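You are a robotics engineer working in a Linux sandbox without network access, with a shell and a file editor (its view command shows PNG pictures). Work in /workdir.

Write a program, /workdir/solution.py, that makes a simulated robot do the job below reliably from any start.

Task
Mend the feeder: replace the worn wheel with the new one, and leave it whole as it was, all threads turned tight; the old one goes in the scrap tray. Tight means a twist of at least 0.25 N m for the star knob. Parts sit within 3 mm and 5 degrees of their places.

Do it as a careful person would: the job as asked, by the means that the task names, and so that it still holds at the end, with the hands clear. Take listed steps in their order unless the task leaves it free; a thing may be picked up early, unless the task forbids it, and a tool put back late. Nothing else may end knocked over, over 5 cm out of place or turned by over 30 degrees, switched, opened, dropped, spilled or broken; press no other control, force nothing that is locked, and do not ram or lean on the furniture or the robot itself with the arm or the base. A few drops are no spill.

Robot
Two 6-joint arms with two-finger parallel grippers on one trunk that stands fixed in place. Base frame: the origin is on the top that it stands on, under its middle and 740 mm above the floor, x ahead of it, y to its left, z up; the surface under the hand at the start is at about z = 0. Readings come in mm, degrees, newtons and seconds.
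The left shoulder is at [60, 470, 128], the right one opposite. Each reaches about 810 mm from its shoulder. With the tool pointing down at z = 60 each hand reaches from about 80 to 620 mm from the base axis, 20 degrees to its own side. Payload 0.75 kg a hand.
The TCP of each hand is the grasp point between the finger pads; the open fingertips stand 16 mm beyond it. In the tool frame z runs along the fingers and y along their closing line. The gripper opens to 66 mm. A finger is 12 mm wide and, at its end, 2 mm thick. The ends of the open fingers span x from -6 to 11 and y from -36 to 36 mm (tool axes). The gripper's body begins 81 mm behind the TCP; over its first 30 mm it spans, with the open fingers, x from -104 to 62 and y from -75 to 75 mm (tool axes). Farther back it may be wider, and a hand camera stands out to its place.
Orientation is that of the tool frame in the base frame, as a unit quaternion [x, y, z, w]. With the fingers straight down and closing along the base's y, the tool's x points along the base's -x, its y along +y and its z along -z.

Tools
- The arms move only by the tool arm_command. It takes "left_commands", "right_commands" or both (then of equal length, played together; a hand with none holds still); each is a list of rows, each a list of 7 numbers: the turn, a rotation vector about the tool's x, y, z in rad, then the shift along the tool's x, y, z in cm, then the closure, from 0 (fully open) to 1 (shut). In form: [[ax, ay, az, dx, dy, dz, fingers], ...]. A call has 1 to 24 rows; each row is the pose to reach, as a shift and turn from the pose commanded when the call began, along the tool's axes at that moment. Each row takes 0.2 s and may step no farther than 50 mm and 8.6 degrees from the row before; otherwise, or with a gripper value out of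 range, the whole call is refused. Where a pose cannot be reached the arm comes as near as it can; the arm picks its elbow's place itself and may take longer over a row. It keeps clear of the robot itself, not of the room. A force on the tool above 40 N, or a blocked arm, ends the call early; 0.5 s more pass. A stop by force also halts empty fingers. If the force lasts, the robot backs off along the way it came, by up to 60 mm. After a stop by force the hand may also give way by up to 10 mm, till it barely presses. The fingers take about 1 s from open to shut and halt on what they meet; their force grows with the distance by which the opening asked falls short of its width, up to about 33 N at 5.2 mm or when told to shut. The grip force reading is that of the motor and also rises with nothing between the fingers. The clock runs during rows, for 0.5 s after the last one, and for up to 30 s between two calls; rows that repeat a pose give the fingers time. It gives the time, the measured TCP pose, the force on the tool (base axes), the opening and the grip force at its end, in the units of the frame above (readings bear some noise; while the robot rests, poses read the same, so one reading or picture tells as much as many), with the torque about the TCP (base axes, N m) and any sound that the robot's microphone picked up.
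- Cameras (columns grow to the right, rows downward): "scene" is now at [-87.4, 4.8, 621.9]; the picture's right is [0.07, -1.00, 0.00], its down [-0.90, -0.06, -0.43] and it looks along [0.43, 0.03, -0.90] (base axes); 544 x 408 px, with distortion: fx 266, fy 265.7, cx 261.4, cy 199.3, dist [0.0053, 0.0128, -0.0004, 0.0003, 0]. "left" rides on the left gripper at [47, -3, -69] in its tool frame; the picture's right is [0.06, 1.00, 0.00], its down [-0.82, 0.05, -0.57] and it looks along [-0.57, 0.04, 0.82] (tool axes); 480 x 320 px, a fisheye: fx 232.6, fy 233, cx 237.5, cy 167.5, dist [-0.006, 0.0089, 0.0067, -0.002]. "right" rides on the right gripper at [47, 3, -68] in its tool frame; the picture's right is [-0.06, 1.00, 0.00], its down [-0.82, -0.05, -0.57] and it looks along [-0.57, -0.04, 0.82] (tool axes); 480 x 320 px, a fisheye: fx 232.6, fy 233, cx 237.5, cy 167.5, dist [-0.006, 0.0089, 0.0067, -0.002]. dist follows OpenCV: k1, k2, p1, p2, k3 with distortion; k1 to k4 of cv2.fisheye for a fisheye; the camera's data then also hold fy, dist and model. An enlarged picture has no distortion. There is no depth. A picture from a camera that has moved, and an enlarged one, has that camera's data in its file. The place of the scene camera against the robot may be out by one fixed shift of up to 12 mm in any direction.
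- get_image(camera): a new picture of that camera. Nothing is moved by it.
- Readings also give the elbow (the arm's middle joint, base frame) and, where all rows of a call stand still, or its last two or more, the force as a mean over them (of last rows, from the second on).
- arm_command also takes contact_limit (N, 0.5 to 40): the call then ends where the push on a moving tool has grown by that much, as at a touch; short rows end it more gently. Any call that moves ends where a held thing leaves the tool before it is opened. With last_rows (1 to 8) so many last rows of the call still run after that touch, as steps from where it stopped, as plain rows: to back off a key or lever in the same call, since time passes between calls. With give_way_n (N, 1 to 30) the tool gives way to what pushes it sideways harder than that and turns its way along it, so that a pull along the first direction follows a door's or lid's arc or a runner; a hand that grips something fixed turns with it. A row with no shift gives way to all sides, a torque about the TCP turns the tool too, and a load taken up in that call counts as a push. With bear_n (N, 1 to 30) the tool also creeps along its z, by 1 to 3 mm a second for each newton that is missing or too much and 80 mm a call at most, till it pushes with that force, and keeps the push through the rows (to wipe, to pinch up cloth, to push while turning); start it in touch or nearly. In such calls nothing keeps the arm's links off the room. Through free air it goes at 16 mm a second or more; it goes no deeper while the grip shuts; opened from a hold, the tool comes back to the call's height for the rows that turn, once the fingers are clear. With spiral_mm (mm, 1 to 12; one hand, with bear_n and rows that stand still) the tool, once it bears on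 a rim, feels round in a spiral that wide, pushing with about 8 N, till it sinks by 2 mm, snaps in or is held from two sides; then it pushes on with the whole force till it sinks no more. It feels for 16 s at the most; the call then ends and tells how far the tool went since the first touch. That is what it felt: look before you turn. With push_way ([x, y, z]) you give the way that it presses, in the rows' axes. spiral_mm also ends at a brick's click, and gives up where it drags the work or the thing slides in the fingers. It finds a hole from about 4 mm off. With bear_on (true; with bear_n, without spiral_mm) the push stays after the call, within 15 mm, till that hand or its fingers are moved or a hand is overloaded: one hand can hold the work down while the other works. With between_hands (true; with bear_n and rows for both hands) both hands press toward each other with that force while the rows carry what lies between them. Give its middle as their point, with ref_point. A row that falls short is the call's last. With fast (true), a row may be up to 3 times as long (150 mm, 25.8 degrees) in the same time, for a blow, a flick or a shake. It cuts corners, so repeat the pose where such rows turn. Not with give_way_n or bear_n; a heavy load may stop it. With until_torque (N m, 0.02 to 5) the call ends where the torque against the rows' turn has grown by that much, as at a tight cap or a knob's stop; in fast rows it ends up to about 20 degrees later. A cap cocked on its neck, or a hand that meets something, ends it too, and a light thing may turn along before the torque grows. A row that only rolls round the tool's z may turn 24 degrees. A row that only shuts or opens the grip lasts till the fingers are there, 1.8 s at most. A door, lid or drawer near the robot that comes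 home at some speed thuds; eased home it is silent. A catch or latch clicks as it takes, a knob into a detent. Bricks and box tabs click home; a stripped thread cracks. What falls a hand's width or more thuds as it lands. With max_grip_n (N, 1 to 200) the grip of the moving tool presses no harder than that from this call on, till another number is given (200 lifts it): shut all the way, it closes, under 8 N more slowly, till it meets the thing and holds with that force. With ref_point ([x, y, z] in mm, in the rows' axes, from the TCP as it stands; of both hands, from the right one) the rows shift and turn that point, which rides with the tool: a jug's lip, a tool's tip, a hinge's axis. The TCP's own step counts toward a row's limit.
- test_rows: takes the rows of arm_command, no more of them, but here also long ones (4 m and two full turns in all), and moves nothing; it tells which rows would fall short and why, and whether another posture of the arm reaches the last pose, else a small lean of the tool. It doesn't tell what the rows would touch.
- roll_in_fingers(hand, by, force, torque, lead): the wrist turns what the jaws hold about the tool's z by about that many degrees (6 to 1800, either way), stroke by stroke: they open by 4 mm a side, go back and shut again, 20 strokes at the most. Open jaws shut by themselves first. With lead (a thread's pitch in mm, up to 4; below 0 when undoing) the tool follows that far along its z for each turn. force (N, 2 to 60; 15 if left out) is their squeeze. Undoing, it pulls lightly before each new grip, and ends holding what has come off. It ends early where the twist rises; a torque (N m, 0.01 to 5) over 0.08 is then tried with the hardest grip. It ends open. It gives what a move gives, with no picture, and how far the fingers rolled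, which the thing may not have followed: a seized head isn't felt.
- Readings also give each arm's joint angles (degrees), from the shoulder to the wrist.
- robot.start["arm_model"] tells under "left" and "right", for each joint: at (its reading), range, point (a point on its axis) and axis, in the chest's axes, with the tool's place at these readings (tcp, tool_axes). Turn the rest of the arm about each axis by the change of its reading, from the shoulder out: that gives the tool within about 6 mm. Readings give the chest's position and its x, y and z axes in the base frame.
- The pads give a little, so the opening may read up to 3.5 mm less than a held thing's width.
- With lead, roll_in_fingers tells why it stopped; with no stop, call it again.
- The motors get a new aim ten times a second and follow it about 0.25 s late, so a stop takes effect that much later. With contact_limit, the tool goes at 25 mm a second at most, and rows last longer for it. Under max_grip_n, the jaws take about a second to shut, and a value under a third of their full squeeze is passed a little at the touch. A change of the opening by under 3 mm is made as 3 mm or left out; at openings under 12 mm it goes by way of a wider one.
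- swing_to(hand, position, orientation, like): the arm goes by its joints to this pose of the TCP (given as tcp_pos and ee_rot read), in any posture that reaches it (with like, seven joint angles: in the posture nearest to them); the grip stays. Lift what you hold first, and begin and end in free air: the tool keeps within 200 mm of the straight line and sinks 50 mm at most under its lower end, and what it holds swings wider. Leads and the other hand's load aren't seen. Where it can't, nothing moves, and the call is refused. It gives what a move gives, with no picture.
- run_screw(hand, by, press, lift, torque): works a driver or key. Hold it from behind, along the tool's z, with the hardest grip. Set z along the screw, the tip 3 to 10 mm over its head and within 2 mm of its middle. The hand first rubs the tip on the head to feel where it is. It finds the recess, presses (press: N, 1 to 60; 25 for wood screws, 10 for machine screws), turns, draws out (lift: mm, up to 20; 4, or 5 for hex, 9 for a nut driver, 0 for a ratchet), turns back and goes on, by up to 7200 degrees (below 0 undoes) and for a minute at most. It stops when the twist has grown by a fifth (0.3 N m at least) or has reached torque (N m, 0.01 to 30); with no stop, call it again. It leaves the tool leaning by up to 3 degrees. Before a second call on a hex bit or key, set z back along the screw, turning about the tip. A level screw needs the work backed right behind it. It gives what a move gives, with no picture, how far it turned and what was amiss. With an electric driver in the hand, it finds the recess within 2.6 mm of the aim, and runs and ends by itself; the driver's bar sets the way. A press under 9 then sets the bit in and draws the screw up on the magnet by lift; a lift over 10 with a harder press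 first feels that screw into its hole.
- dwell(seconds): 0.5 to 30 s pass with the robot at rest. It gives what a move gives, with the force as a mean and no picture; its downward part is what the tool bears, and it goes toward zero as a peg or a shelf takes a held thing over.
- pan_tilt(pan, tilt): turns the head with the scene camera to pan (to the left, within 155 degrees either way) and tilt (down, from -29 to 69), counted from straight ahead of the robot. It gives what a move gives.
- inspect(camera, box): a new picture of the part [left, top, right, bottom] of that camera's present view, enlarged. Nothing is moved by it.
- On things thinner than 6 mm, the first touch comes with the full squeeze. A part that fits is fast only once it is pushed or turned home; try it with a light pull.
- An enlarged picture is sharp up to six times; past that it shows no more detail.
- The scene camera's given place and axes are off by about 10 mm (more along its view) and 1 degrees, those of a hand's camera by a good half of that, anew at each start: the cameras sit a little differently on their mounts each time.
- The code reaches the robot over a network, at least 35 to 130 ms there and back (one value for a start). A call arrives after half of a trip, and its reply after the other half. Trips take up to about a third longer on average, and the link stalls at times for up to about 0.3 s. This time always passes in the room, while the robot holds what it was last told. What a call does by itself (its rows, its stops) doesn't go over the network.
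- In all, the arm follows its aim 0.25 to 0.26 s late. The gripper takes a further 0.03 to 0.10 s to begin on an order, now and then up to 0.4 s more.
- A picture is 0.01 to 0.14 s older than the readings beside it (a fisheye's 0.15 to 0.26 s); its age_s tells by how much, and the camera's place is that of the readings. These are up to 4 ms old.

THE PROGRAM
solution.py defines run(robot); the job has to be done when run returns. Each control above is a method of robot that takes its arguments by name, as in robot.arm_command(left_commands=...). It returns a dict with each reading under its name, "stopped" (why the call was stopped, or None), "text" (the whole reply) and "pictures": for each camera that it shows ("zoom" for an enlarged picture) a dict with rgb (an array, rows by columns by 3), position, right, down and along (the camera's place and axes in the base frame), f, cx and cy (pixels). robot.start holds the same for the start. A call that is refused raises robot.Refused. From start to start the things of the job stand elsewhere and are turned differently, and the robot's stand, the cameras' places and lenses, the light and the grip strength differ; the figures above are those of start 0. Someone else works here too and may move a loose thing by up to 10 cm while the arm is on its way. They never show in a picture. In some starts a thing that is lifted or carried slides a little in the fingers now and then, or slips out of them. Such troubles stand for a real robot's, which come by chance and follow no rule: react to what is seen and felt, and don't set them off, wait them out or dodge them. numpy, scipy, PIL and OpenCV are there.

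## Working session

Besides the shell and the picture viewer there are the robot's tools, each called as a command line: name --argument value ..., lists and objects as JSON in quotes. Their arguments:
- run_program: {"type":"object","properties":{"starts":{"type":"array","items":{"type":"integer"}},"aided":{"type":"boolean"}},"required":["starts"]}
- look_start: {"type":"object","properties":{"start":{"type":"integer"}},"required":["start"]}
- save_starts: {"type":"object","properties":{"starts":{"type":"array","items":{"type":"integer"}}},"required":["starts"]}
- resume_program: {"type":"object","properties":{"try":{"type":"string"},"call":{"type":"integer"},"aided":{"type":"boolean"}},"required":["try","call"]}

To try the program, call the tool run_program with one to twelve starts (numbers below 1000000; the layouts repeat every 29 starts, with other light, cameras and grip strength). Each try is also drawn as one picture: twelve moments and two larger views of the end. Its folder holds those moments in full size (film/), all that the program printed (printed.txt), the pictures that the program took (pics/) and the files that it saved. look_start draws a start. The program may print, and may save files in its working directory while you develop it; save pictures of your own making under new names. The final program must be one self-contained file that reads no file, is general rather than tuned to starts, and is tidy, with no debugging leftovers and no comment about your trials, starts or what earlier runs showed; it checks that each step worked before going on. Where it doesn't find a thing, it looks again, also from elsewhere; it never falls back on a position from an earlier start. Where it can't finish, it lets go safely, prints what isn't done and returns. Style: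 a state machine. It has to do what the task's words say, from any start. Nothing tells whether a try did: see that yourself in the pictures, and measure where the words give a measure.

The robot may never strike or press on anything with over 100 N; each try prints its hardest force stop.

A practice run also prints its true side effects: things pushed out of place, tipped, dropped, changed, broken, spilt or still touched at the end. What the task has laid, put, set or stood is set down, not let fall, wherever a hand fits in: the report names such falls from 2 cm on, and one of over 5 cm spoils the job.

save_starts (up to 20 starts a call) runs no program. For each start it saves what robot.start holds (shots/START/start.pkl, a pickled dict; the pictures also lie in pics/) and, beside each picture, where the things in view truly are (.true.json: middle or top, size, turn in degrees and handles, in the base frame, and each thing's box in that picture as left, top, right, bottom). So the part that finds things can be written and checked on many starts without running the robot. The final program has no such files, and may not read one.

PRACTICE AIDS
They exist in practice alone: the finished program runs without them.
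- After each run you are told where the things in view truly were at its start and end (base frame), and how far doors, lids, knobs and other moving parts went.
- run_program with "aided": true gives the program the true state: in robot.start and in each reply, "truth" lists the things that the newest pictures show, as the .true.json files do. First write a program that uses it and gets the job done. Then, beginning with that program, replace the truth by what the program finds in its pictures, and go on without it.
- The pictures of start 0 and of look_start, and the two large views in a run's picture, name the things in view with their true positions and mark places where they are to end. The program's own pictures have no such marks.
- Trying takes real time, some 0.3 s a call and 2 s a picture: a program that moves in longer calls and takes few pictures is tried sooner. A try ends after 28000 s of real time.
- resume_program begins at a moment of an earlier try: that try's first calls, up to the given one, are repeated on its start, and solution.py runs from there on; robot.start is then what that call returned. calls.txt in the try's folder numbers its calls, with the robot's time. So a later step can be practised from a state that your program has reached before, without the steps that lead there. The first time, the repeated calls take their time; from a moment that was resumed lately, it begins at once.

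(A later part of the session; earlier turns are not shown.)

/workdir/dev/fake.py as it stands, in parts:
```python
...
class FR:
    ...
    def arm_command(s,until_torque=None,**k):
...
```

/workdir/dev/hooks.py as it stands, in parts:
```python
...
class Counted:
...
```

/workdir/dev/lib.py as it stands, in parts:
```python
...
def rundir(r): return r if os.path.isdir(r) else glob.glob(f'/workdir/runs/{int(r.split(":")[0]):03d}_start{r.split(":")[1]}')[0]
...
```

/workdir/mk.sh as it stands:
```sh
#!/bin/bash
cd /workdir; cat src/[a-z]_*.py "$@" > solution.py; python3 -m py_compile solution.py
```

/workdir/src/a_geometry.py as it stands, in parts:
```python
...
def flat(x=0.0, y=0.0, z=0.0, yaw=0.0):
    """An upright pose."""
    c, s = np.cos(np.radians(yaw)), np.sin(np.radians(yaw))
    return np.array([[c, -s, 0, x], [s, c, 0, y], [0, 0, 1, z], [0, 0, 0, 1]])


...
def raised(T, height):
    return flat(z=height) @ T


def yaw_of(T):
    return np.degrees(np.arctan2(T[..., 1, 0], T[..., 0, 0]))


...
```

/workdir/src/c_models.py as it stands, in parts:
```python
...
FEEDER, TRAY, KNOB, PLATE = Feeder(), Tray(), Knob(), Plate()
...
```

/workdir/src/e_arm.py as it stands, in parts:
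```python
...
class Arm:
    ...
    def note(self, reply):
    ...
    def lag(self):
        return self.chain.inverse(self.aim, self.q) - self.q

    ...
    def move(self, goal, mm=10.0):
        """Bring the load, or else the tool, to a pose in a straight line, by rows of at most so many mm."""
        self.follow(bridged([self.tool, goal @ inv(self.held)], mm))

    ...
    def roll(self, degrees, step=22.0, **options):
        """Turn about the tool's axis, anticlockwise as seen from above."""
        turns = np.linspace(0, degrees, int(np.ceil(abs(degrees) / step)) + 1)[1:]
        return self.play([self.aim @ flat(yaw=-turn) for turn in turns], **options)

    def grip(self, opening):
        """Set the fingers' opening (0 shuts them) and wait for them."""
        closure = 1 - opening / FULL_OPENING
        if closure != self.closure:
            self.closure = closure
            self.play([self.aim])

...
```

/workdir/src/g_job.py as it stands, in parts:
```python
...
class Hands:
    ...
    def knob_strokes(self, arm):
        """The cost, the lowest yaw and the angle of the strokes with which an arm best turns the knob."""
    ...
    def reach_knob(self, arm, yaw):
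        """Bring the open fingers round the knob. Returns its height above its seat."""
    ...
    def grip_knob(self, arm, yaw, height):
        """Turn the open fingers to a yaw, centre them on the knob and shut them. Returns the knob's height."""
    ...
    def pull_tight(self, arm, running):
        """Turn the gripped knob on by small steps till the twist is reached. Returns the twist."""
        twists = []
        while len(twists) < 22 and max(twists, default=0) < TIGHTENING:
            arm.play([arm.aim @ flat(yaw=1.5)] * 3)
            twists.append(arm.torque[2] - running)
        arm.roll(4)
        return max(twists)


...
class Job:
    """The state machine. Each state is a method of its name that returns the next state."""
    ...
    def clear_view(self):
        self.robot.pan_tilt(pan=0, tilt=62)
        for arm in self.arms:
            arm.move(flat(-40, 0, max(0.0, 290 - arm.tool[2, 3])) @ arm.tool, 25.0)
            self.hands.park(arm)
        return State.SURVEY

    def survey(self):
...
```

View /workdir/runs/016_start1/film.png

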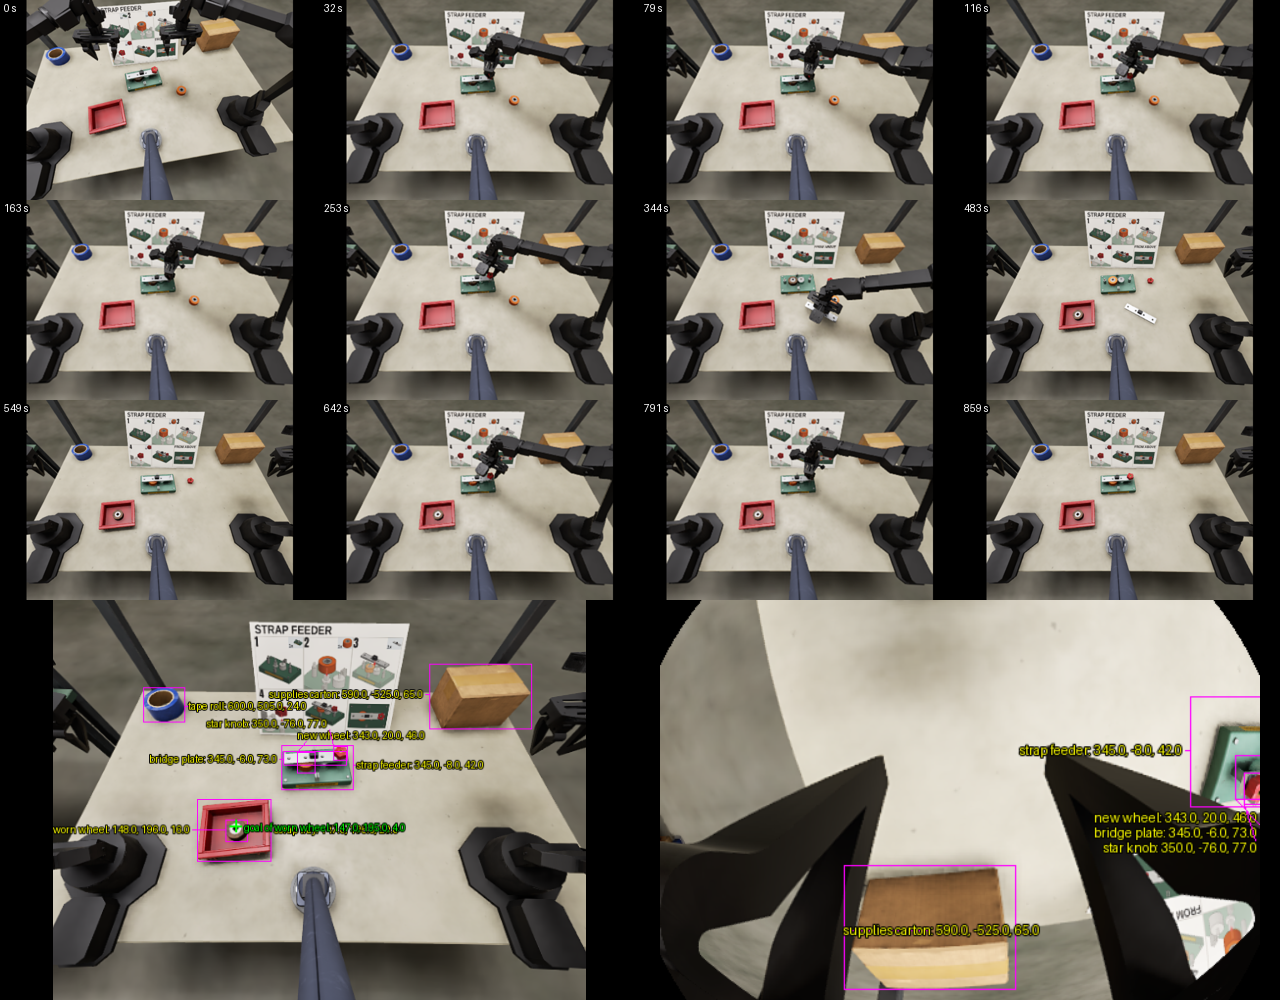

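```bash
cd /workdir; ls runs/016_start1 runs/016_start1/film; tail -22 runs/016_start1/calls.txt | cut -c1-200; cat > dev/tq.py <<'EOF'
exec(open('/workdir/dev/lib.py').read())
import re
for r in sys.argv[1:]:
    txt=open(rundir(r)+'/printed.txt').read()
    L=pickle.load(open(rundir(r)+'/log.pkl','rb'))
    for m in re.finditer(r'\[(\d+)\] pull_tight (.*)',txt):
        c=int(m.group(1)); print(r,m.group(2))
        for x in L:
            if c-11<=x[0]<=c+2: print('  ',x[0],f'J7 {np.degrees(x[2][5]):.1f} lag {np.degrees(x[3][5]):.2f} T',x[4][3:],'F',x[4][:3],'gap',x[8])
EOF
python3 dev/tq.py 16:0 16:1 16:2 16:3
```

```text
runs/016_start1:
calls.txt
film
film.png
fits.pkl
log.pkl
pics
printed.txt
solution.py
states.pkl

runs/016_start1/film:
00_0s.png
01_32s.png
02_79s.png
03_116s.png
04_163s.png
05_253s.png
06_344s.png
07_483s.png
08_549s.png
09_642s.png
10_791s.png
11_859s.png
728 834.3 s arm_command
729 835.7 s arm_command
730 835.8 s inspect
731 837.2 s arm_command
732 838.4 s arm_command
733 840.5 s arm_command
734 841.7 s arm_command
735 842.9 s arm_command
736 843.7 s arm_command
737 845.0 s arm_command
738 846.5 s arm_command
739 847.9 s arm_command
740 848.7 s swing_to
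741 850.3 s arm_command
742 850.4 s inspect
743 850.8 s inspect
744 855.7 s arm_command
745 857.1 s arm_command
746 857.2 s get_image
747 857.5 s inspect
748 858.2 s inspect
749 858.5 s inspect
16:0 0.47 running 0.19
   683 J7 12.7 lag 0.40 T [-0.14  0.08  0.03] F [0.8 1.9 0.8] gap 49.9
   684 J7 -58.1 lag -0.61 T [ 0.1  -0.08 -0.1 ] F [-0.1 -3.3 -2. ] gap 49.9
   686 J7 -58.5 lag -0.24 T [ 0.28  0.01 -0.15] F [ 0.1 -3.5  0. ] gap 34.3
   687 J7 -29.1 lag 0.00 T [ 0.17  0.01 -0.52] F [-1.7 -1.4 -0.3] gap 33.9
   688 J7 -29.3 lag 1.66 T [0.19 0.13 0.01] F [ 0.9 -1.5  0.8] gap 33.9
   689 J7 -28.8 lag 2.67 T [-0.33  0.19  0.49] F [2.2 2.7 1.9] gap 33.9
   690 J7 -27.7 lag 3.11 T [-0.26  0.21  0.57] F [2.  3.4 2.5] gap 33.9
   691 J7 -26.0 lag 2.87 T [-0.28  0.18  0.62] F [1.1 3.8 1.9] gap 33.9
   692 J7 -24.7 lag 3.09 T [ 0.2  -0.05  0.58] F [-0.3 -1.8  0.2] gap 33.9
   693 J7 -23.2 lag 3.10 T [-0.2   0.08  0.66] F [2.1 2.4 1.9] gap 33.9
   694 J7 -23.9 lag -0.15 T [ 0.2  -0.14 -0.65] F [-1.2 -1.9 -0.3] gap 33.9
   695 J7 -25.3 lag 1.19 T [ 0.12  0.07 -0.16] F [ 0.1 -2.5 -1.2] gap 49.9
   696 J7 -26.3 lag 1.17 T [ 0.11 -0.11 -0.08] F [-0.3  1.2 -4.5] gap 49.9
16:1 0.49 running 0.11
   726 J7 -89.2 lag 0.03 T [-0.22  0.24 -0.06] F [ 9.5 12.4  0.1] gap 35.7
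   727 J7 -17.7 lag 0.48 T [ 0.17 -0.1   0.11] F [ 3.5  3.2 -0.2] gap 34.8
   728 J7 -17.5 lag 0.37 T [ 0.06 -0.05  0.07] F [ 1.2  0.1 -3. ] gap 49.8
   729 J7 -88.2 lag -0.76 T [-0.04  0.03 -0.09] F [ 0.2  0.7 -2.2] gap 49.8
   731 J7 -89.3 lag -0.56 T [-0.08  0.12 -0.09] F [-5.2 -8.9  0.2] gap 49.8
   732 J7 -89.3 lag -0.53 T [-0.09  0.21 -0.05] F [-1.7 -3.6  3.7] gap 36.1
   733 J7 -43.1 lag 0.00 T [ 0.19 -0.01 -0.09] F [-2.8 -3.8 -2.1] gap 35.7
   734 J7 -43.0 lag 1.39 T [-0.13  0.19  0.42] F [3.6 3.7 2. ] gap 35.5
   735 J7 -42.2 lag 2.10 T [-0.11  0.25  0.6 ] F [3.  2.2 1.2] gap 35.5
   736 J7 -44.4 lag 0.24 T [-0.01 -0.25 -0.22] F [-0.2 -0.6  0.6] gap 35.1
   737 J7 -44.6 lag 0.52 T [-0.11  0.05 -0.08] F [3.4 3.8 0.6] gap 50.2
   738 J7 -45.1 lag 0.50 T [ 0.11 -0.05 -0.09] F [-0.6  0.1 -5.2] gap 50.2
16:2 0.48 running 0.18
   667 J7 -72.7 lag -0.21 T [-0.09  0.02 -0.09] F [1.6 5.7 0.9] gap 35.7
   668 J7 -1.5 lag 0.50 T [-0.13 -0.08  0.19] F [ 3.1  4.5 -0.4] gap 35.0
   669 J7 -1.4 lag 0.46 T [ 0.09 -0.01  0.12] F [ 0.1  0.7 -1.3] gap 50.0
   670 J7 -71.9 lag -0.66 T [-0.08  0.05 -0.16] F [ 1.5  6.5 -0.9] gap 50.0
   672 J7 -72.3 lag -0.28 T [-0.18  0.26  0.03] F [2.6 3.3 0.2] gap 36.0
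   673 J7 -26.5 lag 0.00 T [ 0.11 -0.01 -0.24] F [0.9 0.9 0.7] gap 35.7
   674 J7 -26.7 lag 1.69 T [0.23 0.13 0.25] F [ 0.8 -2.7  0.5] gap 35.3
   675 J7 -26.0 lag 2.41 T [0.17 0.23 0.62] F [-0.4 -4.3  0.4] gap 35.3
   676 J7 -24.1 lag 2.04 T [-0.18  0.28  0.66] F [2.8 1.3 3.2] gap 35.3
   677 J7 -25.8 lag -0.22 T [ 0.08  0.   -0.29] F [-1.1 -1.6  1.6] gap 35.3
   678 J7 -26.8 lag 0.81 T [-0.07 -0.01 -0.08] F [1.  3.3 0.3] gap 50.0
   679 J7 -27.5 lag 0.69 T [ 0.09 -0.06 -0.11] F [-0.9 -0.5 -5.2] gap 50.0
16:3 0.50 running 0.15
   682 J7 -88.5 lag -0.29 T [ 0.2  -0.06 -0.02] F [-2.3 -4.4 -0.2] gap 36.8
   683 J7 -17.3 lag 0.51 T [0.04 0.26 0.15] F [-0.5 -0.1  0.2] gap 36.8
   684 J7 -17.2 lag 0.40 T [-0.11 -0.02  0.14] F [-0.5  0.5 -0.3] gap 49.9
   685 J7 -87.7 lag -0.67 T [-0.09 -0.04 -0.06] F [-0.4  0.  -0.2] gap 49.9
   687 J7 -88.1 lag -0.22 T [-0.13  0.02  0.02] F [1.5 1.2 0.8] gap 34.2
   688 J7 -55.6 lag -0.00 T [-0.21 -0.01 -0.53] F [-0.6  1.5 -0.2] gap 34.2
   689 J7 -55.6 lag 1.59 T [-0.08  0.23  0.21] F [1.8 0.6 1. ] gap 34.2
   690 J7 -55.0 lag 2.44 T [0.16 0.01 0.56] F [ 0.1 -0.8  1.2] gap 34.2
   691 J7 -53.7 lag 2.63 T [ 0.17 -0.07  0.57] F [ 0.  -1.6 -0.9] gap 34.2
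   692 J7 -52.2 lag 2.67 T [ 0.07 -0.08  0.65] F [ 0.7 -1.   0.7] gap 34.2
   693 J7 -53.2 lag -0.38 T [-0.07  0.04 -0.56] F [-0.4 -0.2  0.6] gap 34.2
   694 J7 -54.3 lag 0.70 T [ 0.08  0.02 -0.11] F [-0.1 -0.2 -0.3] gap 50.2
   695 J7 -55.2 lag 1.17 T [ 0.02 -0.13 -0.08] F [-0.3  0.1 -5.7] gap 50.2
```

```bash
cd /workdir; for s in 0 1 2 3; do echo "#### $s"; grep "^==\|Could not\|BAD\|SOUND\|wiggle\|STOPPED" runs/016_start$s/printed.txt | cut -c1-170; done
```

```text
#### 0
== [0] clear_view  t=0s
== [9] survey  t=12s
    [12] #1 scene sees star knob 0.17/19 BAD off [-5.63  2.11 -2.69  0.07 -0.24 36.07] sd [ 6.33  2.17 12.34  4.33  4.04  1.78] exp 3.0 0.1s
== [15] undo_knob  t=17s
== [240] survey  t=338s
== [246] lift_plate  t=346s
== [289] survey  t=398s
== [296] scrap_wheel  t=407s
== [345] survey  t=466s
== [353] fit_wheel  t=474s
== [404] survey  t=529s
== [412] fit_plate  t=538s
== [458] survey  t=590s
== [465] start_knob  t=598s
== [507] tighten_knob  t=650s
   [687] STOPPED stopped in row 5 (right hand): the torque grew by the amount asked; the commanded pose is now the measured one
== [701] survey  t=1029s
#### 1
== [0] clear_view  t=0s
== [9] survey  t=11s
    [12] #1 scene sees star knob 0.27/36 BAD off [-2.37  4.21  1.1   1.8  -1.1  42.95] sd [ 8.83  1.69 11.41  2.13  4.54  2.31] exp 3.0 0.1s
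== [15] undo_knob  t=16s
== [270] survey  t=413s
== [276] lift_plate  t=420s
== [318] survey  t=468s
== [326] scrap_wheel  t=478s
== [373] survey  t=533s
== [381] fit_wheel  t=541s
== [432] survey  t=598s
== [440] fit_plate  t=608s
== [492] survey  t=670s
== [499] start_knob  t=680s
== [545] tighten_knob  t=741s
   [733] STOPPED stopped in row 7 (right hand): the torque grew by the amount asked; the commanded pose is now the measured one
== [743] survey  t=1096s
#### 2
== [0] clear_view  t=0s
== [9] survey  t=9s
    [12] #1 scene sees star knob 0.19/27 BAD off [-2.64  4.29 -2.32  1.33 -0.03 36.1 ] sd [ 6.47  0.55 10.78  2.27  4.73  1.63] exp 3.0 0.1s
== [15] undo_knob  t=14s
== [246] survey  t=344s
== [252] lift_plate  t=352s
== [291] survey  t=401s
== [298] scrap_wheel  t=409s
== [343] survey  t=466s
== [351] fit_wheel  t=474s
== [399] survey  t=527s
== [407] fit_plate  t=536s
== [451] survey  t=586s
== [458] start_knob  t=596s
== [501] tighten_knob  t=647s
   [673] STOPPED stopped in row 7 (right hand): the torque grew by the amount asked; the commanded pose is now the measured one
== [684] survey  t=1032s
#### 3
== [0] clear_view  t=0s
== [10] survey  t=11s
    [13] #1 scene sees star knob 0.07/13 BAD off [-1.59 -2.37  0.98  0.07  0.17 46.71] sd [ 4.52  1.6  11.41  4.69  4.79  4.01] exp 3.0 0.1s
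== [16] undo_knob  t=16s
== [229] survey  t=315s
== [235] lift_plate  t=323s
== [278] survey  t=371s
== [285] scrap_wheel  t=379s
== [334] survey  t=436s
== [342] fit_wheel  t=445s
    [347] #72 right sees new wheel 0.03/5 BAD off [-11.7   -0.66   1.21   0.19  -0.02   0.01] sd [2.32 3.35 5.1  4.36 4.02 4.95] exp 7.3 0.1s
    [348] #73 right sees new wheel 0.02/3 BAD off [-16.12   1.51   0.57   0.04   0.1   -9.2 ] sd [2.35 3.55 5.64 4.76 4.61 4.87] exp 15.7 0.3s
Could not fit the new wheel: the new wheel is not where it was.
== [348] recover  t=453s
== [350] survey  t=455s
== [358] fit_wheel  t=464s
== [406] survey  t=514s
== [414] fit_plate  t=523s
== [457] survey  t=569s
== [464] start_knob  t=577s
== [511] tighten_knob  t=632s
   [688] STOPPED stopped in row 5 (right hand): the torque grew by the amount asked; the commanded pose is now the measured one
== [700] survey  t=972s
```

```bash
cd /workdir; cat shots/0/pics/000_scene.true.json | head -c 1500; cat > dev/x_torque.py <<'EOF'

def run(robot):
    global T0; T0 = time.time()
    R = Counted(robot); job = Job(R)
    job.clear_view(); job.survey(); hands = job.hands
    arm = min(job.arms, key=hands.knob_strokes); _, yaw, angle = hands.knob_strokes(arm)
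    h = hands.reach_knob(arm, yaw + 20); hands.grip_knob(arm, yaw + 20, h)
    def step(d):
        rows = [[0, 0, np.radians(d), 0, 0, 0, 1.0]] * 3
        r = R.arm_command(**{arm.side + '_commands': rows}); arm.note(r); arm.aim = arm.aim @ flat(yaw=d)
        t = {x['name']: x for x in r.get('truth', []) if 'centre' in x}
        print(f"X {d:+.1f} J7 {np.degrees(arm.q[5]):.1f} toolyaw {yaw_of(arm.tool):.1f} lag {np.degrees(arm.lag[5]):.2f} Tz {arm.torque[2]:.2f} gap {arm.opening}", [(k, t[k]['yaw'], t[k]['centre']) for k in ('star knob', 'strap feeder') if k in t])
    for i in range(8): step(-1.0)
    for i in range(16): step(-3.0)
    for i in range(40):
        step(3.0 if arm.torque[2] < 0.3 else 1.5)
        if arm.torque[2] > 1.0: break
    arm.grip(KNOB.opening); arm.move(raised(arm.tool, 40))
EOF
./mk.sh dev/hooks.py dev/x_torque.py
```

```text
{"time_s": 0.0, "things": [{"name": "strap feeder", "centre": [180.0, -6.0, 42.0], "size": [200.0, 120.0, 83.0], "yaw": -97.0, "tilt": 0, "foot_top_z": [0.0, 84.0], "box": [230, 182, 317, 241]}, {"name": "new wheel", "centre": [267.0, -178.0, 12.0], "size": [52.0, 52.0, 24.0], "yaw": -40.0, "tilt": 0, "foot_top_z": [0.0, 24.0], "box": [330, 173, 353, 194]}, {"name": "bridge plate", "centre": [181.0, -4.0, 73.0], "size": [172.0, 32.0, 26.0], "yaw": -97.0, "tilt": 0, "foot_top_z": [60.0, 86.0], "box": [236, 189, 311, 215]}, {"name": "star knob", "centre": [172.0, -74.0, 77.0], "size": [38.0, 38.0, 20.0], "yaw": -97.0, "tilt": 0, "foot_top_z": [67.0, 87.0], "box": [297, 195, 315, 212]}, {"name": "worn wheel", "centre": [184.0, 22.0, 46.0], "size": [52.0, 52.0, 24.0], "yaw": -97.0, "tilt": 0, "foot_top_z": [34.0, 58.0], "box": [252, 192, 273, 216]}, {"name": "scrap tray", "top": [174.0, 264.0, 4.0], "size": [138.0, 108.0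], "yaw": -91.0}, {"name": "leaflet", "centre": [478.0, 13.0, 133.0], "size": [420.0, 193.0, 265.0], "yaw": -100.0, "tilt": 0, "foot_top_z": [0.0, 265.0], "box": [190, 5, 378, 160]}, {"name": "scrap tray", "centre": [174.0, 264.0, 20.0], "size": [170.0, 140.0, 40.0], "yaw": -91.0, "tilt": 0, "foot_top_z": [0.0, 40.0], "handles": [[175.0, 343.0, 34.0], [172.0, 185.0, 34.0]], "box": [120, 177, 203, 237]}]}
```

run_program --starts '[0,2]' --aided true

```text
start 0: the program ran to its end; ended at 113 s after 98 calls; force stops 0; side effects: none; picture: runs/017_start0/film.png
truly, at the start (base frame, mm): strap feeder middle [180.0, -6.0, 42.0], turned -97.0 degrees; new wheel middle [267.0, -178.0, 12.0], turned -40.0 degrees; bridge plate middle [181.0, -4.0, 73.0], turned -97.0 degrees; star knob middle [172.0, -74.0, 77.0], turned -97.0 degrees; worn wheel middle [184.0, 22.0, 46.0], turned -97.0 degrees; scrap tray top [174.0, 264.0, 4.0], turned -91.0 degrees; leaflet middle [478.0, 13.0, 133.0], turned -100.0 degrees; scrap tray middle [174.0, 264.0, 20.0], turned -91.0 degrees
truly, at the end (base frame, mm): strap feeder middle [180.0, -6.0, 42.0], turned -97.0 degrees; new wheel middle [267.0, -178.0, 12.0], turned -40.0 degrees; bridge plate middle [181.0, -4.0, 73.0], turned -97.0 degrees; star knob middle [172.0, -74.0, 77.0], turned -108.0 degrees; worn wheel middle [184.0, 22.0, 46.0], turned -97.0 degrees; scrap tray top [174.0, 264.0, 4.0], turned -91.0 degrees; scrap tray middle [174.0, 264.0, 20.0], turned -91.0 degrees; leaflet middle [478.0, 13.0, 133.0], turned -100.0 degrees; tape roll middle [550.0, 555.0, 24.0], turned 0.0 degrees
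+1.5 J7 -2.5 toolyaw -104.5 lag 0.68 Tz 0.30 gap 36.3 [('star knob', -97.0, [172.0, -74.0, 77.0]), ('strap feeder', -97.0, [180.0, -6.0, 42.0])]
X +1.5 J7 -0.6 toolyaw -106.4 lag 0.33 Tz 0.24 gap 35.9 [('star knob', -97.0, [172.0, -74.0, 77.0]), ('strap feeder', -97.0, [180.0, -6.0, 42.0])]
X +3.0 J7 1.5 toolyaw -108.6 lag 1.24 Tz 0.32 gap 35.5 [('star knob', -97.0, [172.0, -74.0, 77.0]), ('strap feeder', -97.0, [180.0, -6.0, 42.0])]
X +1.5 J7 3.3 toolyaw -110.3 lag 0.95 Tz 0.32 gap 35.5 [('star knob', -97.0, [172.0, -74.0, 77.0]), ('strap feeder', -97.0, [180.0, -6.0, 42.0])]
X +1.5 J7 4.8 toolyaw -111.9 lag 0.86 Tz 0.30 gap 35.1 [('star knob', -97.0, [172.0, -74.0, 77.0]), ('strap feeder', -97.0, [180.0, -6.0, 42.0])]
X +1.5 J7 6.3 toolyaw -113.5 lag 0.86 Tz 0.26 gap 34.7 [('star knob', -97.0, [172.0, -74.0, 77.0]), ('strap feeder', -97.0, [180.0, -6.0, 42.0])]
X +3.0 J7 9.3 toolyaw -116.4 lag 0.88 Tz 0.33 gap 34.3 [('star knob', -97.0, [172.0, -74.0, 77.0]), ('strap feeder', -97.0, [180.0, -6.0, 42.0])]
X +1.5 J7 10.5 toolyaw -117.6 lag 1.16 Tz 0.45 gap 34.3 [('star knob', -98.0, [172.0, -74.0, 77.0]), ('strap feeder', -97.0, [180.0, -6.0, 42.0])]
X +1.5 J7 12.0 toolyaw -119.1 lag 1.16 Tz 0.51 gap 34.3 [('star knob', -98.0, [172.0, -74.0, 77.0]), ('strap feeder', -97.0, [180.0, -6.0, 42.0])]
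X +1.5 J7 13.6 toolyaw -120.7 lag 1.06 Tz 0.55 gap 34.3 [('star knob', -100.0, [172.0, -74.0, 77.0]), ('strap feeder', -97.0, [180.0, -6.0, 42.0])]
X +1.5 J7 14.7 toolyaw -121.8 lag 1.46 Tz 0.52 gap 34.3 [('star knob', -101.0, [172.0, -74.0, 77.0]), ('strap feeder', -97.0, [180.0, -6.0, 42.0])]
X +1.5 J7 16.4 toolyaw -123.4 lag 1.27 Tz 0.54 gap 34.3 [('star knob', -102.0, [172.0, -74.0, 77.0]), ('strap feeder', -97.0, [180.0, -6.0, 42.0])]
X +1.5 J7 18.1 toolyaw -125.0 lag 1.07 Tz 0.61 gap 34.3 [('star knob', -103.0, [172.0, -74.0, 77.0]), ('strap feeder', -97.0, [180.0, -6.0, 42.0])]
X +1.5 J7 19.6 toolyaw -126.5 lag 1.04 Tz 0.62 gap 34.3 [('star knob', -104.0, [172.0, -74.0, 77.0]), ('strap feeder', -97.0, [180.0, -6.0, 42.0])]
X +1.5 J7 20.7 toolyaw -127.5 lag 1.50 Tz 0.73 gap 34.3 [('star knob', -105.0, [172.0, -74.0, 77.0]), ('strap feeder', -97.0, [180.0, -6.0, 42.0])]
X +1.5 J7 22.0 toolyaw -128.8 lag 1.72 Tz 0.77 gap 34.3 [('star knob', -106.0, [172.0, -74.0, 77.0]), ('strap feeder', -97.0, [180.0, -6.0, 42.0])]
X +1.5 J7 23.6 toolyaw -130.4 lag 1.60 Tz 0.75 gap 34.3 [('star knob', -107.0, [172.0, -74.0, 77.0]), ('strap feeder', -97.0, [180.0, -6.0, 42.0])]

start 2: the program ran to its end; ended at 109 s after 99 calls; force stops 0; side effects: none; picture: runs/017_start2/film.png
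truly, at the start (base frame, mm): strap feeder middle [229.0, -100.0, 42.0], turned -94.0 degrees; new wheel middle [188.0, -271.0, 12.0], turned -33.0 degrees; bridge plate middle [230.0, -98.0, 73.0], turned -94.0 degrees; star knob middle [224.0, -168.0, 77.0], turned -94.0 degrees; worn wheel middle [232.0, -72.0, 46.0], turned -94.0 degrees; scrap tray top [213.0, 149.0, 4.0], turned -88.0 degrees; tape roll middle [550.0, 455.0, 24.0], turned 0.0 degrees; supplies carton middle [540.0, -575.0, 65.0], turned -86.0 degrees; leaflet middle [437.0, -110.0, 133.0], turned -92.0 degrees
truly, at the end (base frame, mm): strap feeder middle [229.0, -100.0, 42.0], turned -94.0 degrees; new wheel middle [188.0, -271.0, 12.0], turned -33.0 degrees; bridge plate middle [230.0, -98.0, 73.0], turned -95.0 degrees; star knob middle [224.0, -168.0, 77.0], turned -108.0 degrees; worn wheel middle [232.0, -72.0, 46.0], turned -94.0 degrees; scrap tray top [213.0, 149.0, 4.0], turned -88.0 degrees; leaflet middle [437.0, -110.0, 133.0], turned -92.0 degrees; scrap tray middle [213.0, 149.0, 20.0], turned -88.0 degrees; tape roll middle [550.0, 455.0, 24.0], turned 0.0 degrees
4.3 [('star knob', -92.0, [224.0, -168.0, 78.0]), ('strap feeder', -94.0, [229.0, -100.0, 42.0])]
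X +3.0 J7 -9.1 toolyaw -112.2 lag 0.90 Tz 0.39 gap 34.3 [('star knob', -93.0, [224.0, -168.0, 78.0]), ('strap feeder', -94.0, [229.0, -100.0, 42.0])]
X +1.5 J7 -7.8 toolyaw -113.5 lag 1.09 Tz 0.44 gap 34.3 [('star knob', -94.0, [224.0, -168.0, 78.0]), ('strap feeder', -94.0, [229.0, -100.0, 42.0])]
X +1.5 J7 -6.5 toolyaw -114.8 lag 1.26 Tz 0.47 gap 34.3 [('star knob', -95.0, [224.0, -168.0, 77.0]), ('strap feeder', -94.0, [229.0, -100.0, 42.0])]
X +1.5 J7 -4.8 toolyaw -116.4 lag 1.12 Tz 0.47 gap 33.9 [('star knob', -96.0, [224.0, -168.0, 77.0]), ('strap feeder', -94.0, [229.0, -100.0, 42.0])]
X +1.5 J7 -3.9 toolyaw -117.3 lag 1.68 Tz 0.60 gap 33.9 [('star knob', -97.0, [224.0, -168.0, 77.0]), ('strap feeder', -94.0, [229.0, -100.0, 42.0])]
X +1.5 J7 -2.1 toolyaw -119.1 lag 1.39 Tz 0.60 gap 33.9 [('star knob', -98.0, [224.0, -168.0, 77.0]), ('strap feeder', -94.0, [229.0, -100.0, 42.0])]
X +1.5 J7 -0.8 toolyaw -120.4 lag 1.65 Tz 0.64 gap 33.9 [('star knob', -99.0, [224.0, -168.0, 77.0]), ('strap feeder', -94.0, [229.0, -100.0, 42.0])]
X +1.5 J7 0.3 toolyaw -121.6 lag 1.97 Tz 0.61 gap 33.9 [('star knob', -100.0, [224.0, -168.0, 77.0]), ('strap feeder', -94.0, [229.0, -100.0, 42.0])]
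X +1.5 J7 2.1 toolyaw -123.3 lag 1.70 Tz 0.67 gap 33.9 [('star knob', -101.0, [224.0, -168.0, 77.0]), ('strap feeder', -94.0, [229.0, -100.0, 42.0])]
X +1.5 J7 3.7 toolyaw -124.9 lag 1.59 Tz 0.69 gap 34.3 [('star knob', -102.0, [224.0, -168.0, 77.0]), ('strap feeder', -94.0, [229.0, -100.0, 42.0])]
X +1.5 J7 5.1 toolyaw -126.1 lag 1.72 Tz 0.77 gap 34.3 [('star knob', -103.0, [224.0, -168.0, 77.0]), ('strap feeder', -94.0, [229.0, -100.0, 42.0])]
X +1.5 J7 6.8 toolyaw -127.8 lag 1.50 Tz 0.77 gap 34.3 [('star knob', -105.0, [224.0, -168.0, 77.0]), ('strap feeder', -94.0, [229.0, -100.0, 42.0])]
X +1.5 J7 8.1 toolyaw -129.2 lag 1.66 Tz 0.80 gap 34.3 [('star knob', -106.0, [224.0, -168.0, 77.0]), ('strap feeder', -94.0, [229.0, -100.0, 42.0])]
X +1.5 J7 9.5 toolyaw -130.6 lag 1.82 Tz 0.79 gap 34.3 [('star knob', -107.0, [224.0, -168.0, 77.0]), ('strap feeder', -94.0, [229.0, -100.0, 42.0])]
X +1.5 J7 10.9 toolyaw -131.9 lag 1.91 Tz 0.81 gap 34.3 [('star knob', -107.0, [224.0, -168.0, 77.0]), ('strap feeder', -94.0, [229.0, -100.0, 42.0])]
X +1.5 J7 12.3 toolyaw -133.4 lag 1.96 Tz 0.88 gap 34.3 [('star knob', -108.0, [224.0, -168.0, 77.0]), ('strap feeder', -94.0, [229.0, -100.0, 42.0])]
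```

```bash
cd /workdir; for s in 0 2; do grep "^X" runs/017_start$s/printed.txt | sed -E "s/\[\('star knob', ([-0-9.]+), .*feeder', ([-0-9.]+),.*/knob \1 feeder \2/" ; echo; done
```

```text
X -1.0 J7 -7.7 toolyaw -99.4 lag -0.55 Tz -0.41 gap 36.7 knob -96.0 feeder -97.0
X -1.0 J7 -8.6 toolyaw -98.5 lag -0.66 Tz -0.35 gap 36.7 knob -95.0 feeder -97.0
X -1.0 J7 -9.7 toolyaw -97.4 lag -0.59 Tz -0.36 gap 36.7 knob -94.0 feeder -97.0
X -1.0 J7 -10.7 toolyaw -96.4 lag -0.60 Tz -0.32 gap 36.7 knob -93.0 feeder -97.0
X -1.0 J7 -11.7 toolyaw -95.4 lag -0.56 Tz -0.35 gap 36.7 knob -92.0 feeder -97.0
X -1.0 J7 -13.0 toolyaw -94.2 lag -0.33 Tz -0.26 gap 36.7 knob -91.0 feeder -97.0
X -1.0 J7 -13.6 toolyaw -93.6 lag -0.69 Tz -0.26 gap 36.7 knob -90.0 feeder -97.0
X -1.0 J7 -15.1 toolyaw -92.0 lag -0.19 Tz -0.24 gap 36.7 knob -89.0 feeder -97.0
X -3.0 J7 -17.9 toolyaw -89.3 lag -0.43 Tz -0.20 gap 36.7 knob -86.0 feeder -97.0
X -3.0 J7 -20.6 toolyaw -86.5 lag -0.66 Tz -0.25 gap 36.7 knob -83.0 feeder -97.0
X -3.0 J7 -23.8 toolyaw -83.3 lag -0.44 Tz -0.22 gap 36.7 knob -80.0 feeder -97.0
X -3.0 J7 -26.8 toolyaw -80.4 lag -0.51 Tz -0.20 gap 36.7 knob -77.0 feeder -97.0
X -3.0 J7 -29.8 toolyaw -77.3 lag -0.51 Tz -0.19 gap 36.7 knob -74.0 feeder -97.0
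X -3.0 J7 -32.7 toolyaw -74.3 lag -0.54 Tz -0.20 gap 36.7 knob -71.0 feeder -97.0
X -3.0 J7 -35.8 toolyaw -71.2 lag -0.46 Tz -0.18 gap 36.7 knob -68.0 feeder -97.0
X -3.0 J7 -38.9 toolyaw -68.1 lag -0.36 Tz -0.14 gap 36.7 knob -65.0 feeder -97.0
X -3.0 J7 -42.0 toolyaw -65.1 lag -0.30 Tz -0.21 gap 36.7 knob -62.0 feeder -97.0
X -3.0 J7 -44.9 toolyaw -62.2 lag -0.34 Tz -0.18 gap 36.7 knob -59.0 feeder -97.0
X -3.0 J7 -48.2 toolyaw -58.9 lag -0.11 Tz -0.14 gap 36.7 knob -56.0 feeder -97.0
X -3.0 J7 -51.0 toolyaw -56.1 lag -0.23 Tz -0.21 gap 36.7 knob -53.0 feeder -97.0
X -3.0 J7 -53.9 toolyaw -53.2 lag -0.40 Tz -0.16 gap 36.7 knob -50.0 feeder -97.0
X -3.0 J7 -57.1 toolyaw -50.0 lag -0.22 Tz -0.14 gap 36.7 knob -47.0 feeder -97.0
X -3.0 J7 -60.0 toolyaw -47.2 lag -0.31 Tz -0.19 gap 36.7 knob -44.0 feeder -97.0
X -3.0 J7 -62.8 toolyaw -44.2 lag -0.43 Tz -0.20 gap 36.7 knob -41.0 feeder -97.0
X +3.0 J7 -60.6 toolyaw -46.5 lag 0.31 Tz 0.16 gap 36.7 knob -43.0 feeder -97.0
X +3.0 J7 -57.5 toolyaw -49.5 lag 0.28 Tz 0.15 gap 36.7 knob -46.0 feeder -97.0
X +3.0 J7 -54.6 toolyaw -52.4 lag 0.37 Tz 0.14 gap 36.7 knob -49.0 feeder -97.0
X +3.0 J7 -51.4 toolyaw -55.6 lag 0.15 Tz 0.12 gap 36.7 knob -52.0 feeder -97.0
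X +3.0 J7 -48.7 toolyaw -58.3 lag 0.47 Tz 0.12 gap 36.7 knob -55.0 feeder -97.0
X +3.0 J7 -45.6 toolyaw -61.4 lag 0.31 Tz 0.16 gap 36.7 knob -58.0 feeder -97.0
X +3.0 J7 -42.4 toolyaw -64.6 lag 0.08 Tz 0.13 gap 36.7 knob -61.0 feeder -97.0
X +3.0 J7 -39.6 toolyaw -67.4 lag 0.34 Tz 0.14 gap 36.7 knob -64.0 feeder -97.0
X +3.0 J7 -36.7 toolyaw -70.4 lag 0.38 Tz 0.14 gap 36.7 knob -67.0 feeder -97.0
X +3.0 J7 -33.9 toolyaw -73.2 lag 0.61 Tz 0.18 gap 36.7 knob -70.0 feeder -97.0
X +3.0 J7 -30.9 toolyaw -76.1 lag 0.61 Tz 0.17 gap 36.7 knob -73.0 feeder -97.0
X +3.0 J7 -27.9 toolyaw -79.2 lag 0.57 Tz 0.15 gap 36.7 knob -76.0 feeder -97.0
X +3.0 J7 -24.9 toolyaw -82.1 lag 0.67 Tz 0.18 gap 36.7 knob -79.0 feeder -97.0
X +3.0 J7 -22.0 toolyaw -85.1 lag 0.72 Tz 0.19 gap 36.7 knob -82.0 feeder -97.0
X +3.0 J7 -18.9 toolyaw -88.2 lag 0.64 Tz 0.21 gap 36.7 knob -85.0 feeder -97.0
X +3.0 J7 -16.1 toolyaw -91.0 lag 0.77 Tz 0.27 gap 36.7 knob -87.0 feeder -97.0
X +3.0 J7 -13.3 toolyaw -93.8 lag 1.06 Tz 0.32 gap 36.7 knob -90.0 feeder -97.0
X +1.5 J7 -11.7 toolyaw -95.4 lag 0.92 Tz 0.32 gap 36.7 knob -92.0 feeder -97.0
X +1.5 J7 -10.1 toolyaw -96.9 lag 0.86 Tz 0.34 gap 36.7 knob -93.0 feeder -97.0
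X +1.5 J7 -8.8 toolyaw -98.3 lag 1.05 Tz 0.35 gap 36.7 knob -94.0 feeder -97.0
X +1.5 J7 -7.4 toolyaw -99.8 lag 1.07 Tz 0.41 gap 36.7 knob -96.0 feeder -97.0
X +1.5 J7 -6.0 toolyaw -101.1 lag 1.17 Tz 0.44 gap 36.7 knob -97.0 feeder -97.0
X +1.5 J7 -4.2 toolyaw -102.8 lag 0.92 Tz 0.32 gap 36.3 knob -97.0 feeder -97.0
X +1.5 J7 -2.5 toolyaw -104.5 lag 0.68 Tz 0.30 gap 36.3 knob -97.0 feeder -97.0
X +1.5 J7 -0.6 toolyaw -106.4 lag 0.33 Tz 0.24 gap 35.9 knob -97.0 feeder -97.0
X +3.0 J7 1.5 toolyaw -108.6 lag 1.24 Tz 0.32 gap 35.5 knob -97.0 feeder -97.0
X +1.5 J7 3.3 toolyaw -110.3 lag 0.95 Tz 0.32 gap 35.5 knob -97.0 feeder -97.0
X +1.5 J7 4.8 toolyaw -111.9 lag 0.86 Tz 0.30 gap 35.1 knob -97.0 feeder -97.0
X +1.5 J7 6.3 toolyaw -113.5 lag 0.86 Tz 0.26 gap 34.7 knob -97.0 feeder -97.0
X +3.0 J7 9.3 toolyaw -116.4 lag 0.88 Tz 0.33 gap 34.3 knob -97.0 feeder -97.0
X +1.5 J7 10.5 toolyaw -117.6 lag 1.16 Tz 0.45 gap 34.3 knob -98.0 feeder -97.0
X +1.5 J7 12.0 toolyaw -119.1 lag 1.16 Tz 0.51 gap 34.3 knob -98.0 feeder -97.0
X +1.5 J7 13.6 toolyaw -120.7 lag 1.06 Tz 0.55 gap 34.3 knob -100.0 feeder -97.0
X +1.5 J7 14.7 toolyaw -121.8 lag 1.46 Tz 0.52 gap 34.3 knob -101.0 feeder -97.0
X +1.5 J7 16.4 toolyaw -123.4 lag 1.27 Tz 0.54 gap 34.3 knob -102.0 feeder -97.0
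X +1.5 J7 18.1 toolyaw -125.0 lag 1.07 Tz 0.61 gap 34.3 knob -103.0 feeder -97.0
X +1.5 J7 19.6 toolyaw -126.5 lag 1.04 Tz 0.62 gap 34.3 knob -104.0 feeder -97.0
X +1.5 J7 20.7 toolyaw -127.5 lag 1.50 Tz 0.73 gap 34.3 knob -105.0 feeder -97.0
X +1.5 J7 22.0 toolyaw -128.8 lag 1.72 Tz 0.77 gap 34.3 knob -106.0 feeder -97.0
X +1.5 J7 23.6 toolyaw -130.4 lag 1.60 Tz 0.75 gap 34.3 knob -107.0 feeder -97.0

X -1.0 J7 -21.3 toolyaw -99.9 lag -0.83 Tz -0.21 gap 36.8 knob -94.0 feeder -94.0
X -1.0 J7 -21.7 toolyaw -99.5 lag -1.49 Tz -0.38 gap 36.8 knob -94.0 feeder -94.0
X -1.0 J7 -22.8 toolyaw -98.4 lag -1.36 Tz -0.34 gap 36.8 knob -93.0 feeder -94.0
X -1.0 J7 -24.0 toolyaw -97.2 lag -1.13 Tz -0.33 gap 36.8 knob -92.0 feeder -94.0
X -1.0 J7 -25.5 toolyaw -95.9 lag -0.70 Tz -0.33 gap 36.8 knob -91.0 feeder -94.0
X -1.0 J7 -26.1 toolyaw -95.2 lag -1.04 Tz -0.35 gap 36.8 knob -90.0 feeder -94.0
X -1.0 J7 -27.3 toolyaw -93.9 lag -0.85 Tz -0.32 gap 36.8 knob -89.0 feeder -94.0
X -1.0 J7 -28.3 toolyaw -93.0 lag -0.87 Tz -0.25 gap 36.8 knob -88.0 feeder -94.0
X -3.0 J7 -31.0 toolyaw -90.3 lag -1.18 Tz -0.27 gap 36.8 knob -85.0 feeder -94.0
X -3.0 J7 -33.9 toolyaw -87.3 lag -1.26 Tz -0.28 gap 36.8 knob -82.0 feeder -94.0
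X -3.0 J7 -37.1 toolyaw -84.2 lag -1.11 Tz -0.25 gap 36.8 knob -79.0 feeder -94.0
X -3.0 J7 -40.3 toolyaw -81.0 lag -0.90 Tz -0.18 gap 36.8 knob -76.0 feeder -94.0
X -3.0 J7 -43.2 toolyaw -78.0 lag -0.96 Tz -0.22 gap 36.8 knob -73.0 feeder -94.0
X -3.0 J7 -46.2 toolyaw -74.9 lag -0.91 Tz -0.19 gap 36.8 knob -70.0 feeder -94.0
X -3.0 J7 -50.0 toolyaw -71.2 lag -0.11 Tz -0.14 gap 36.8 knob -66.0 feeder -94.0
X -3.0 J7 -52.4 toolyaw -68.8 lag -0.80 Tz -0.19 gap 36.8 knob -63.0 feeder -94.0
X -3.0 J7 -55.4 toolyaw -65.7 lag -0.81 Tz -0.18 gap 36.8 knob -60.0 feeder -94.0
X -3.0 J7 -58.5 toolyaw -62.7 lag -0.62 Tz -0.14 gap 36.8 knob -57.0 feeder -94.0
X -3.0 J7 -61.7 toolyaw -59.6 lag -0.45 Tz -0.19 gap 36.8 knob -54.0 feeder -94.0
X -3.0 J7 -64.4 toolyaw -56.8 lag -0.73 Tz -0.19 gap 36.8 knob -51.0 feeder -94.0
X -3.0 J7 -67.4 toolyaw -53.8 lag -0.78 Tz -0.18 gap 36.8 knob -48.0 feeder -94.0
X -3.0 J7 -70.7 toolyaw -50.5 lag -0.41 Tz -0.17 gap 36.8 knob -45.0 feeder -94.0
X -3.0 J7 -73.3 toolyaw -47.9 lag -0.89 Tz -0.20 gap 36.8 knob -42.0 feeder -94.0
X -3.0 J7 -76.3 toolyaw -44.8 lag -0.81 Tz -0.18 gap 36.8 knob -39.0 feeder -94.0
X +3.0 J7 -74.6 toolyaw -46.4 lag 0.46 Tz 0.19 gap 36.8 knob -41.0 feeder -94.0
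X +3.0 J7 -71.8 toolyaw -49.4 lag 0.63 Tz 0.15 gap 36.8 knob -44.0 feeder -94.0
X +3.0 J7 -68.8 toolyaw -52.4 lag 0.62 Tz 0.20 gap 36.8 knob -47.0 feeder -94.0
X +3.0 J7 -65.8 toolyaw -55.4 lag 0.69 Tz 0.18 gap 36.8 knob -50.0 feeder -94.0
X +3.0 J7 -62.9 toolyaw -58.5 lag 0.70 Tz 0.20 gap 36.8 knob -53.0 feeder -94.0
X +3.0 J7 -60.0 toolyaw -61.3 lag 0.86 Tz 0.16 gap 36.8 knob -55.0 feeder -94.0
X +3.0 J7 -57.0 toolyaw -64.3 lag 0.79 Tz 0.17 gap 36.8 knob -58.0 feeder -94.0
X +3.0 J7 -53.2 toolyaw -68.0 lag 0.05 Tz 0.09 gap 36.4 knob -62.0 feeder -94.0
X +3.0 J7 -51.0 toolyaw -70.3 lag 0.83 Tz 0.18 gap 36.4 knob -64.0 feeder -94.0
X +3.0 J7 -47.2 toolyaw -74.0 lag 0.06 Tz 0.09 gap 36.4 knob -68.0 feeder -94.0
X +3.0 J7 -44.7 toolyaw -76.6 lag 0.49 Tz 0.18 gap 36.4 knob -71.0 feeder -94.0
X +3.0 J7 -41.4 toolyaw -79.9 lag 0.27 Tz 0.12 gap 36.4 knob -74.0 feeder -94.0
X +3.0 J7 -39.1 toolyaw -82.3 lag 0.93 Tz 0.19 gap 36.4 knob -76.0 feeder -94.0
X +3.0 J7 -35.5 toolyaw -85.9 lag 0.30 Tz 0.15 gap 36.4 knob -80.0 feeder -94.0
X +3.0 J7 -32.4 toolyaw -88.9 lag 0.21 Tz 0.18 gap 36.4 knob -83.0 feeder -94.0
X +3.0 J7 -30.2 toolyaw -91.3 lag 1.00 Tz 0.31 gap 36.4 knob -85.0 feeder -94.0
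X +1.5 J7 -28.5 toolyaw -93.0 lag 0.87 Tz 0.23 gap 36.4 knob -87.0 feeder -94.0
X +3.0 J7 -25.9 toolyaw -95.6 lag 1.24 Tz 0.42 gap 36.4 knob -89.0 feeder -94.0
X +1.5 J7 -24.3 toolyaw -97.2 lag 1.10 Tz 0.39 gap 36.4 knob -91.0 feeder -94.0
X +1.5 J7 -22.5 toolyaw -98.7 lag 0.87 Tz 0.41 gap 36.4 knob -92.0 feeder -94.0
X +1.5 J7 -20.6 toolyaw -100.7 lag 0.46 Tz 0.14 gap 36.0 knob -92.0 feeder -94.0
X +3.0 J7 -17.5 toolyaw -103.8 lag 0.31 Tz 0.11 gap 35.3 knob -92.0 feeder -94.0
X +3.0 J7 -14.8 toolyaw -106.5 lag 0.61 Tz 0.23 gap 35.0 knob -92.0 feeder -94.0
X +3.0 J7 -11.8 toolyaw -109.4 lag 0.65 Tz 0.23 gap 34.3 knob -92.0 feeder -94.0
X +3.0 J7 -9.1 toolyaw -112.2 lag 0.90 Tz 0.39 gap 34.3 knob -93.0 feeder -94.0
X +1.5 J7 -7.8 toolyaw -113.5 lag 1.09 Tz 0.44 gap 34.3 knob -94.0 feeder -94.0
X +1.5 J7 -6.5 toolyaw -114.8 lag 1.26 Tz 0.47 gap 34.3 knob -95.0 feeder -94.0
X +1.5 J7 -4.8 toolyaw -116.4 lag 1.12 Tz 0.47 gap 33.9 knob -96.0 feeder -94.0
X +1.5 J7 -3.9 toolyaw -117.3 lag 1.68 Tz 0.60 gap 33.9 knob -97.0 feeder -94.0
X +1.5 J7 -2.1 toolyaw -119.1 lag 1.39 Tz 0.60 gap 33.9 knob -98.0 feeder -94.0
X +1.5 J7 -0.8 toolyaw -120.4 lag 1.65 Tz 0.64 gap 33.9 knob -99.0 feeder -94.0
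X +1.5 J7 0.3 toolyaw -121.6 lag 1.97 Tz 0.61 gap 33.9 knob -100.0 feeder -94.0
X +1.5 J7 2.1 toolyaw -123.3 lag 1.70 Tz 0.67 gap 33.9 knob -101.0 feeder -94.0
X +1.5 J7 3.7 toolyaw -124.9 lag 1.59 Tz 0.69 gap 34.3 knob -102.0 feeder -94.0
X +1.5 J7 5.1 toolyaw -126.1 lag 1.72 Tz 0.77 gap 34.3 knob -103.0 feeder -94.0
X +1.5 J7 6.8 toolyaw -127.8 lag 1.50 Tz 0.77 gap 34.3 knob -105.0 feeder -94.0
X +1.5 J7 8.1 toolyaw -129.2 lag 1.66 Tz 0.80 gap 34.3 knob -106.0 feeder -94.0
X +1.5 J7 9.5 toolyaw -130.6 lag 1.82 Tz 0.79 gap 34.3 knob -107.0 feeder -94.0
X +1.5 J7 10.9 toolyaw -131.9 lag 1.91 Tz 0.81 gap 34.3 knob -107.0 feeder -94.0
X +1.5 J7 12.3 toolyaw -133.4 lag 1.96 Tz 0.88 gap 34.3 knob -108.0 feeder -94.0
```

```bash
cd /workdir; python3 - <<'EOF'
s=open('src/g_job.py').read()
s=s.replace("        arm.roll(4)\n","").replace("while len(twists) < 22 and","while len(twists) < 30 and")
open('src/g_job.py','w').write(s)
EOF
./mk.sh dev/hooks.py
```

```text
(no output)
```

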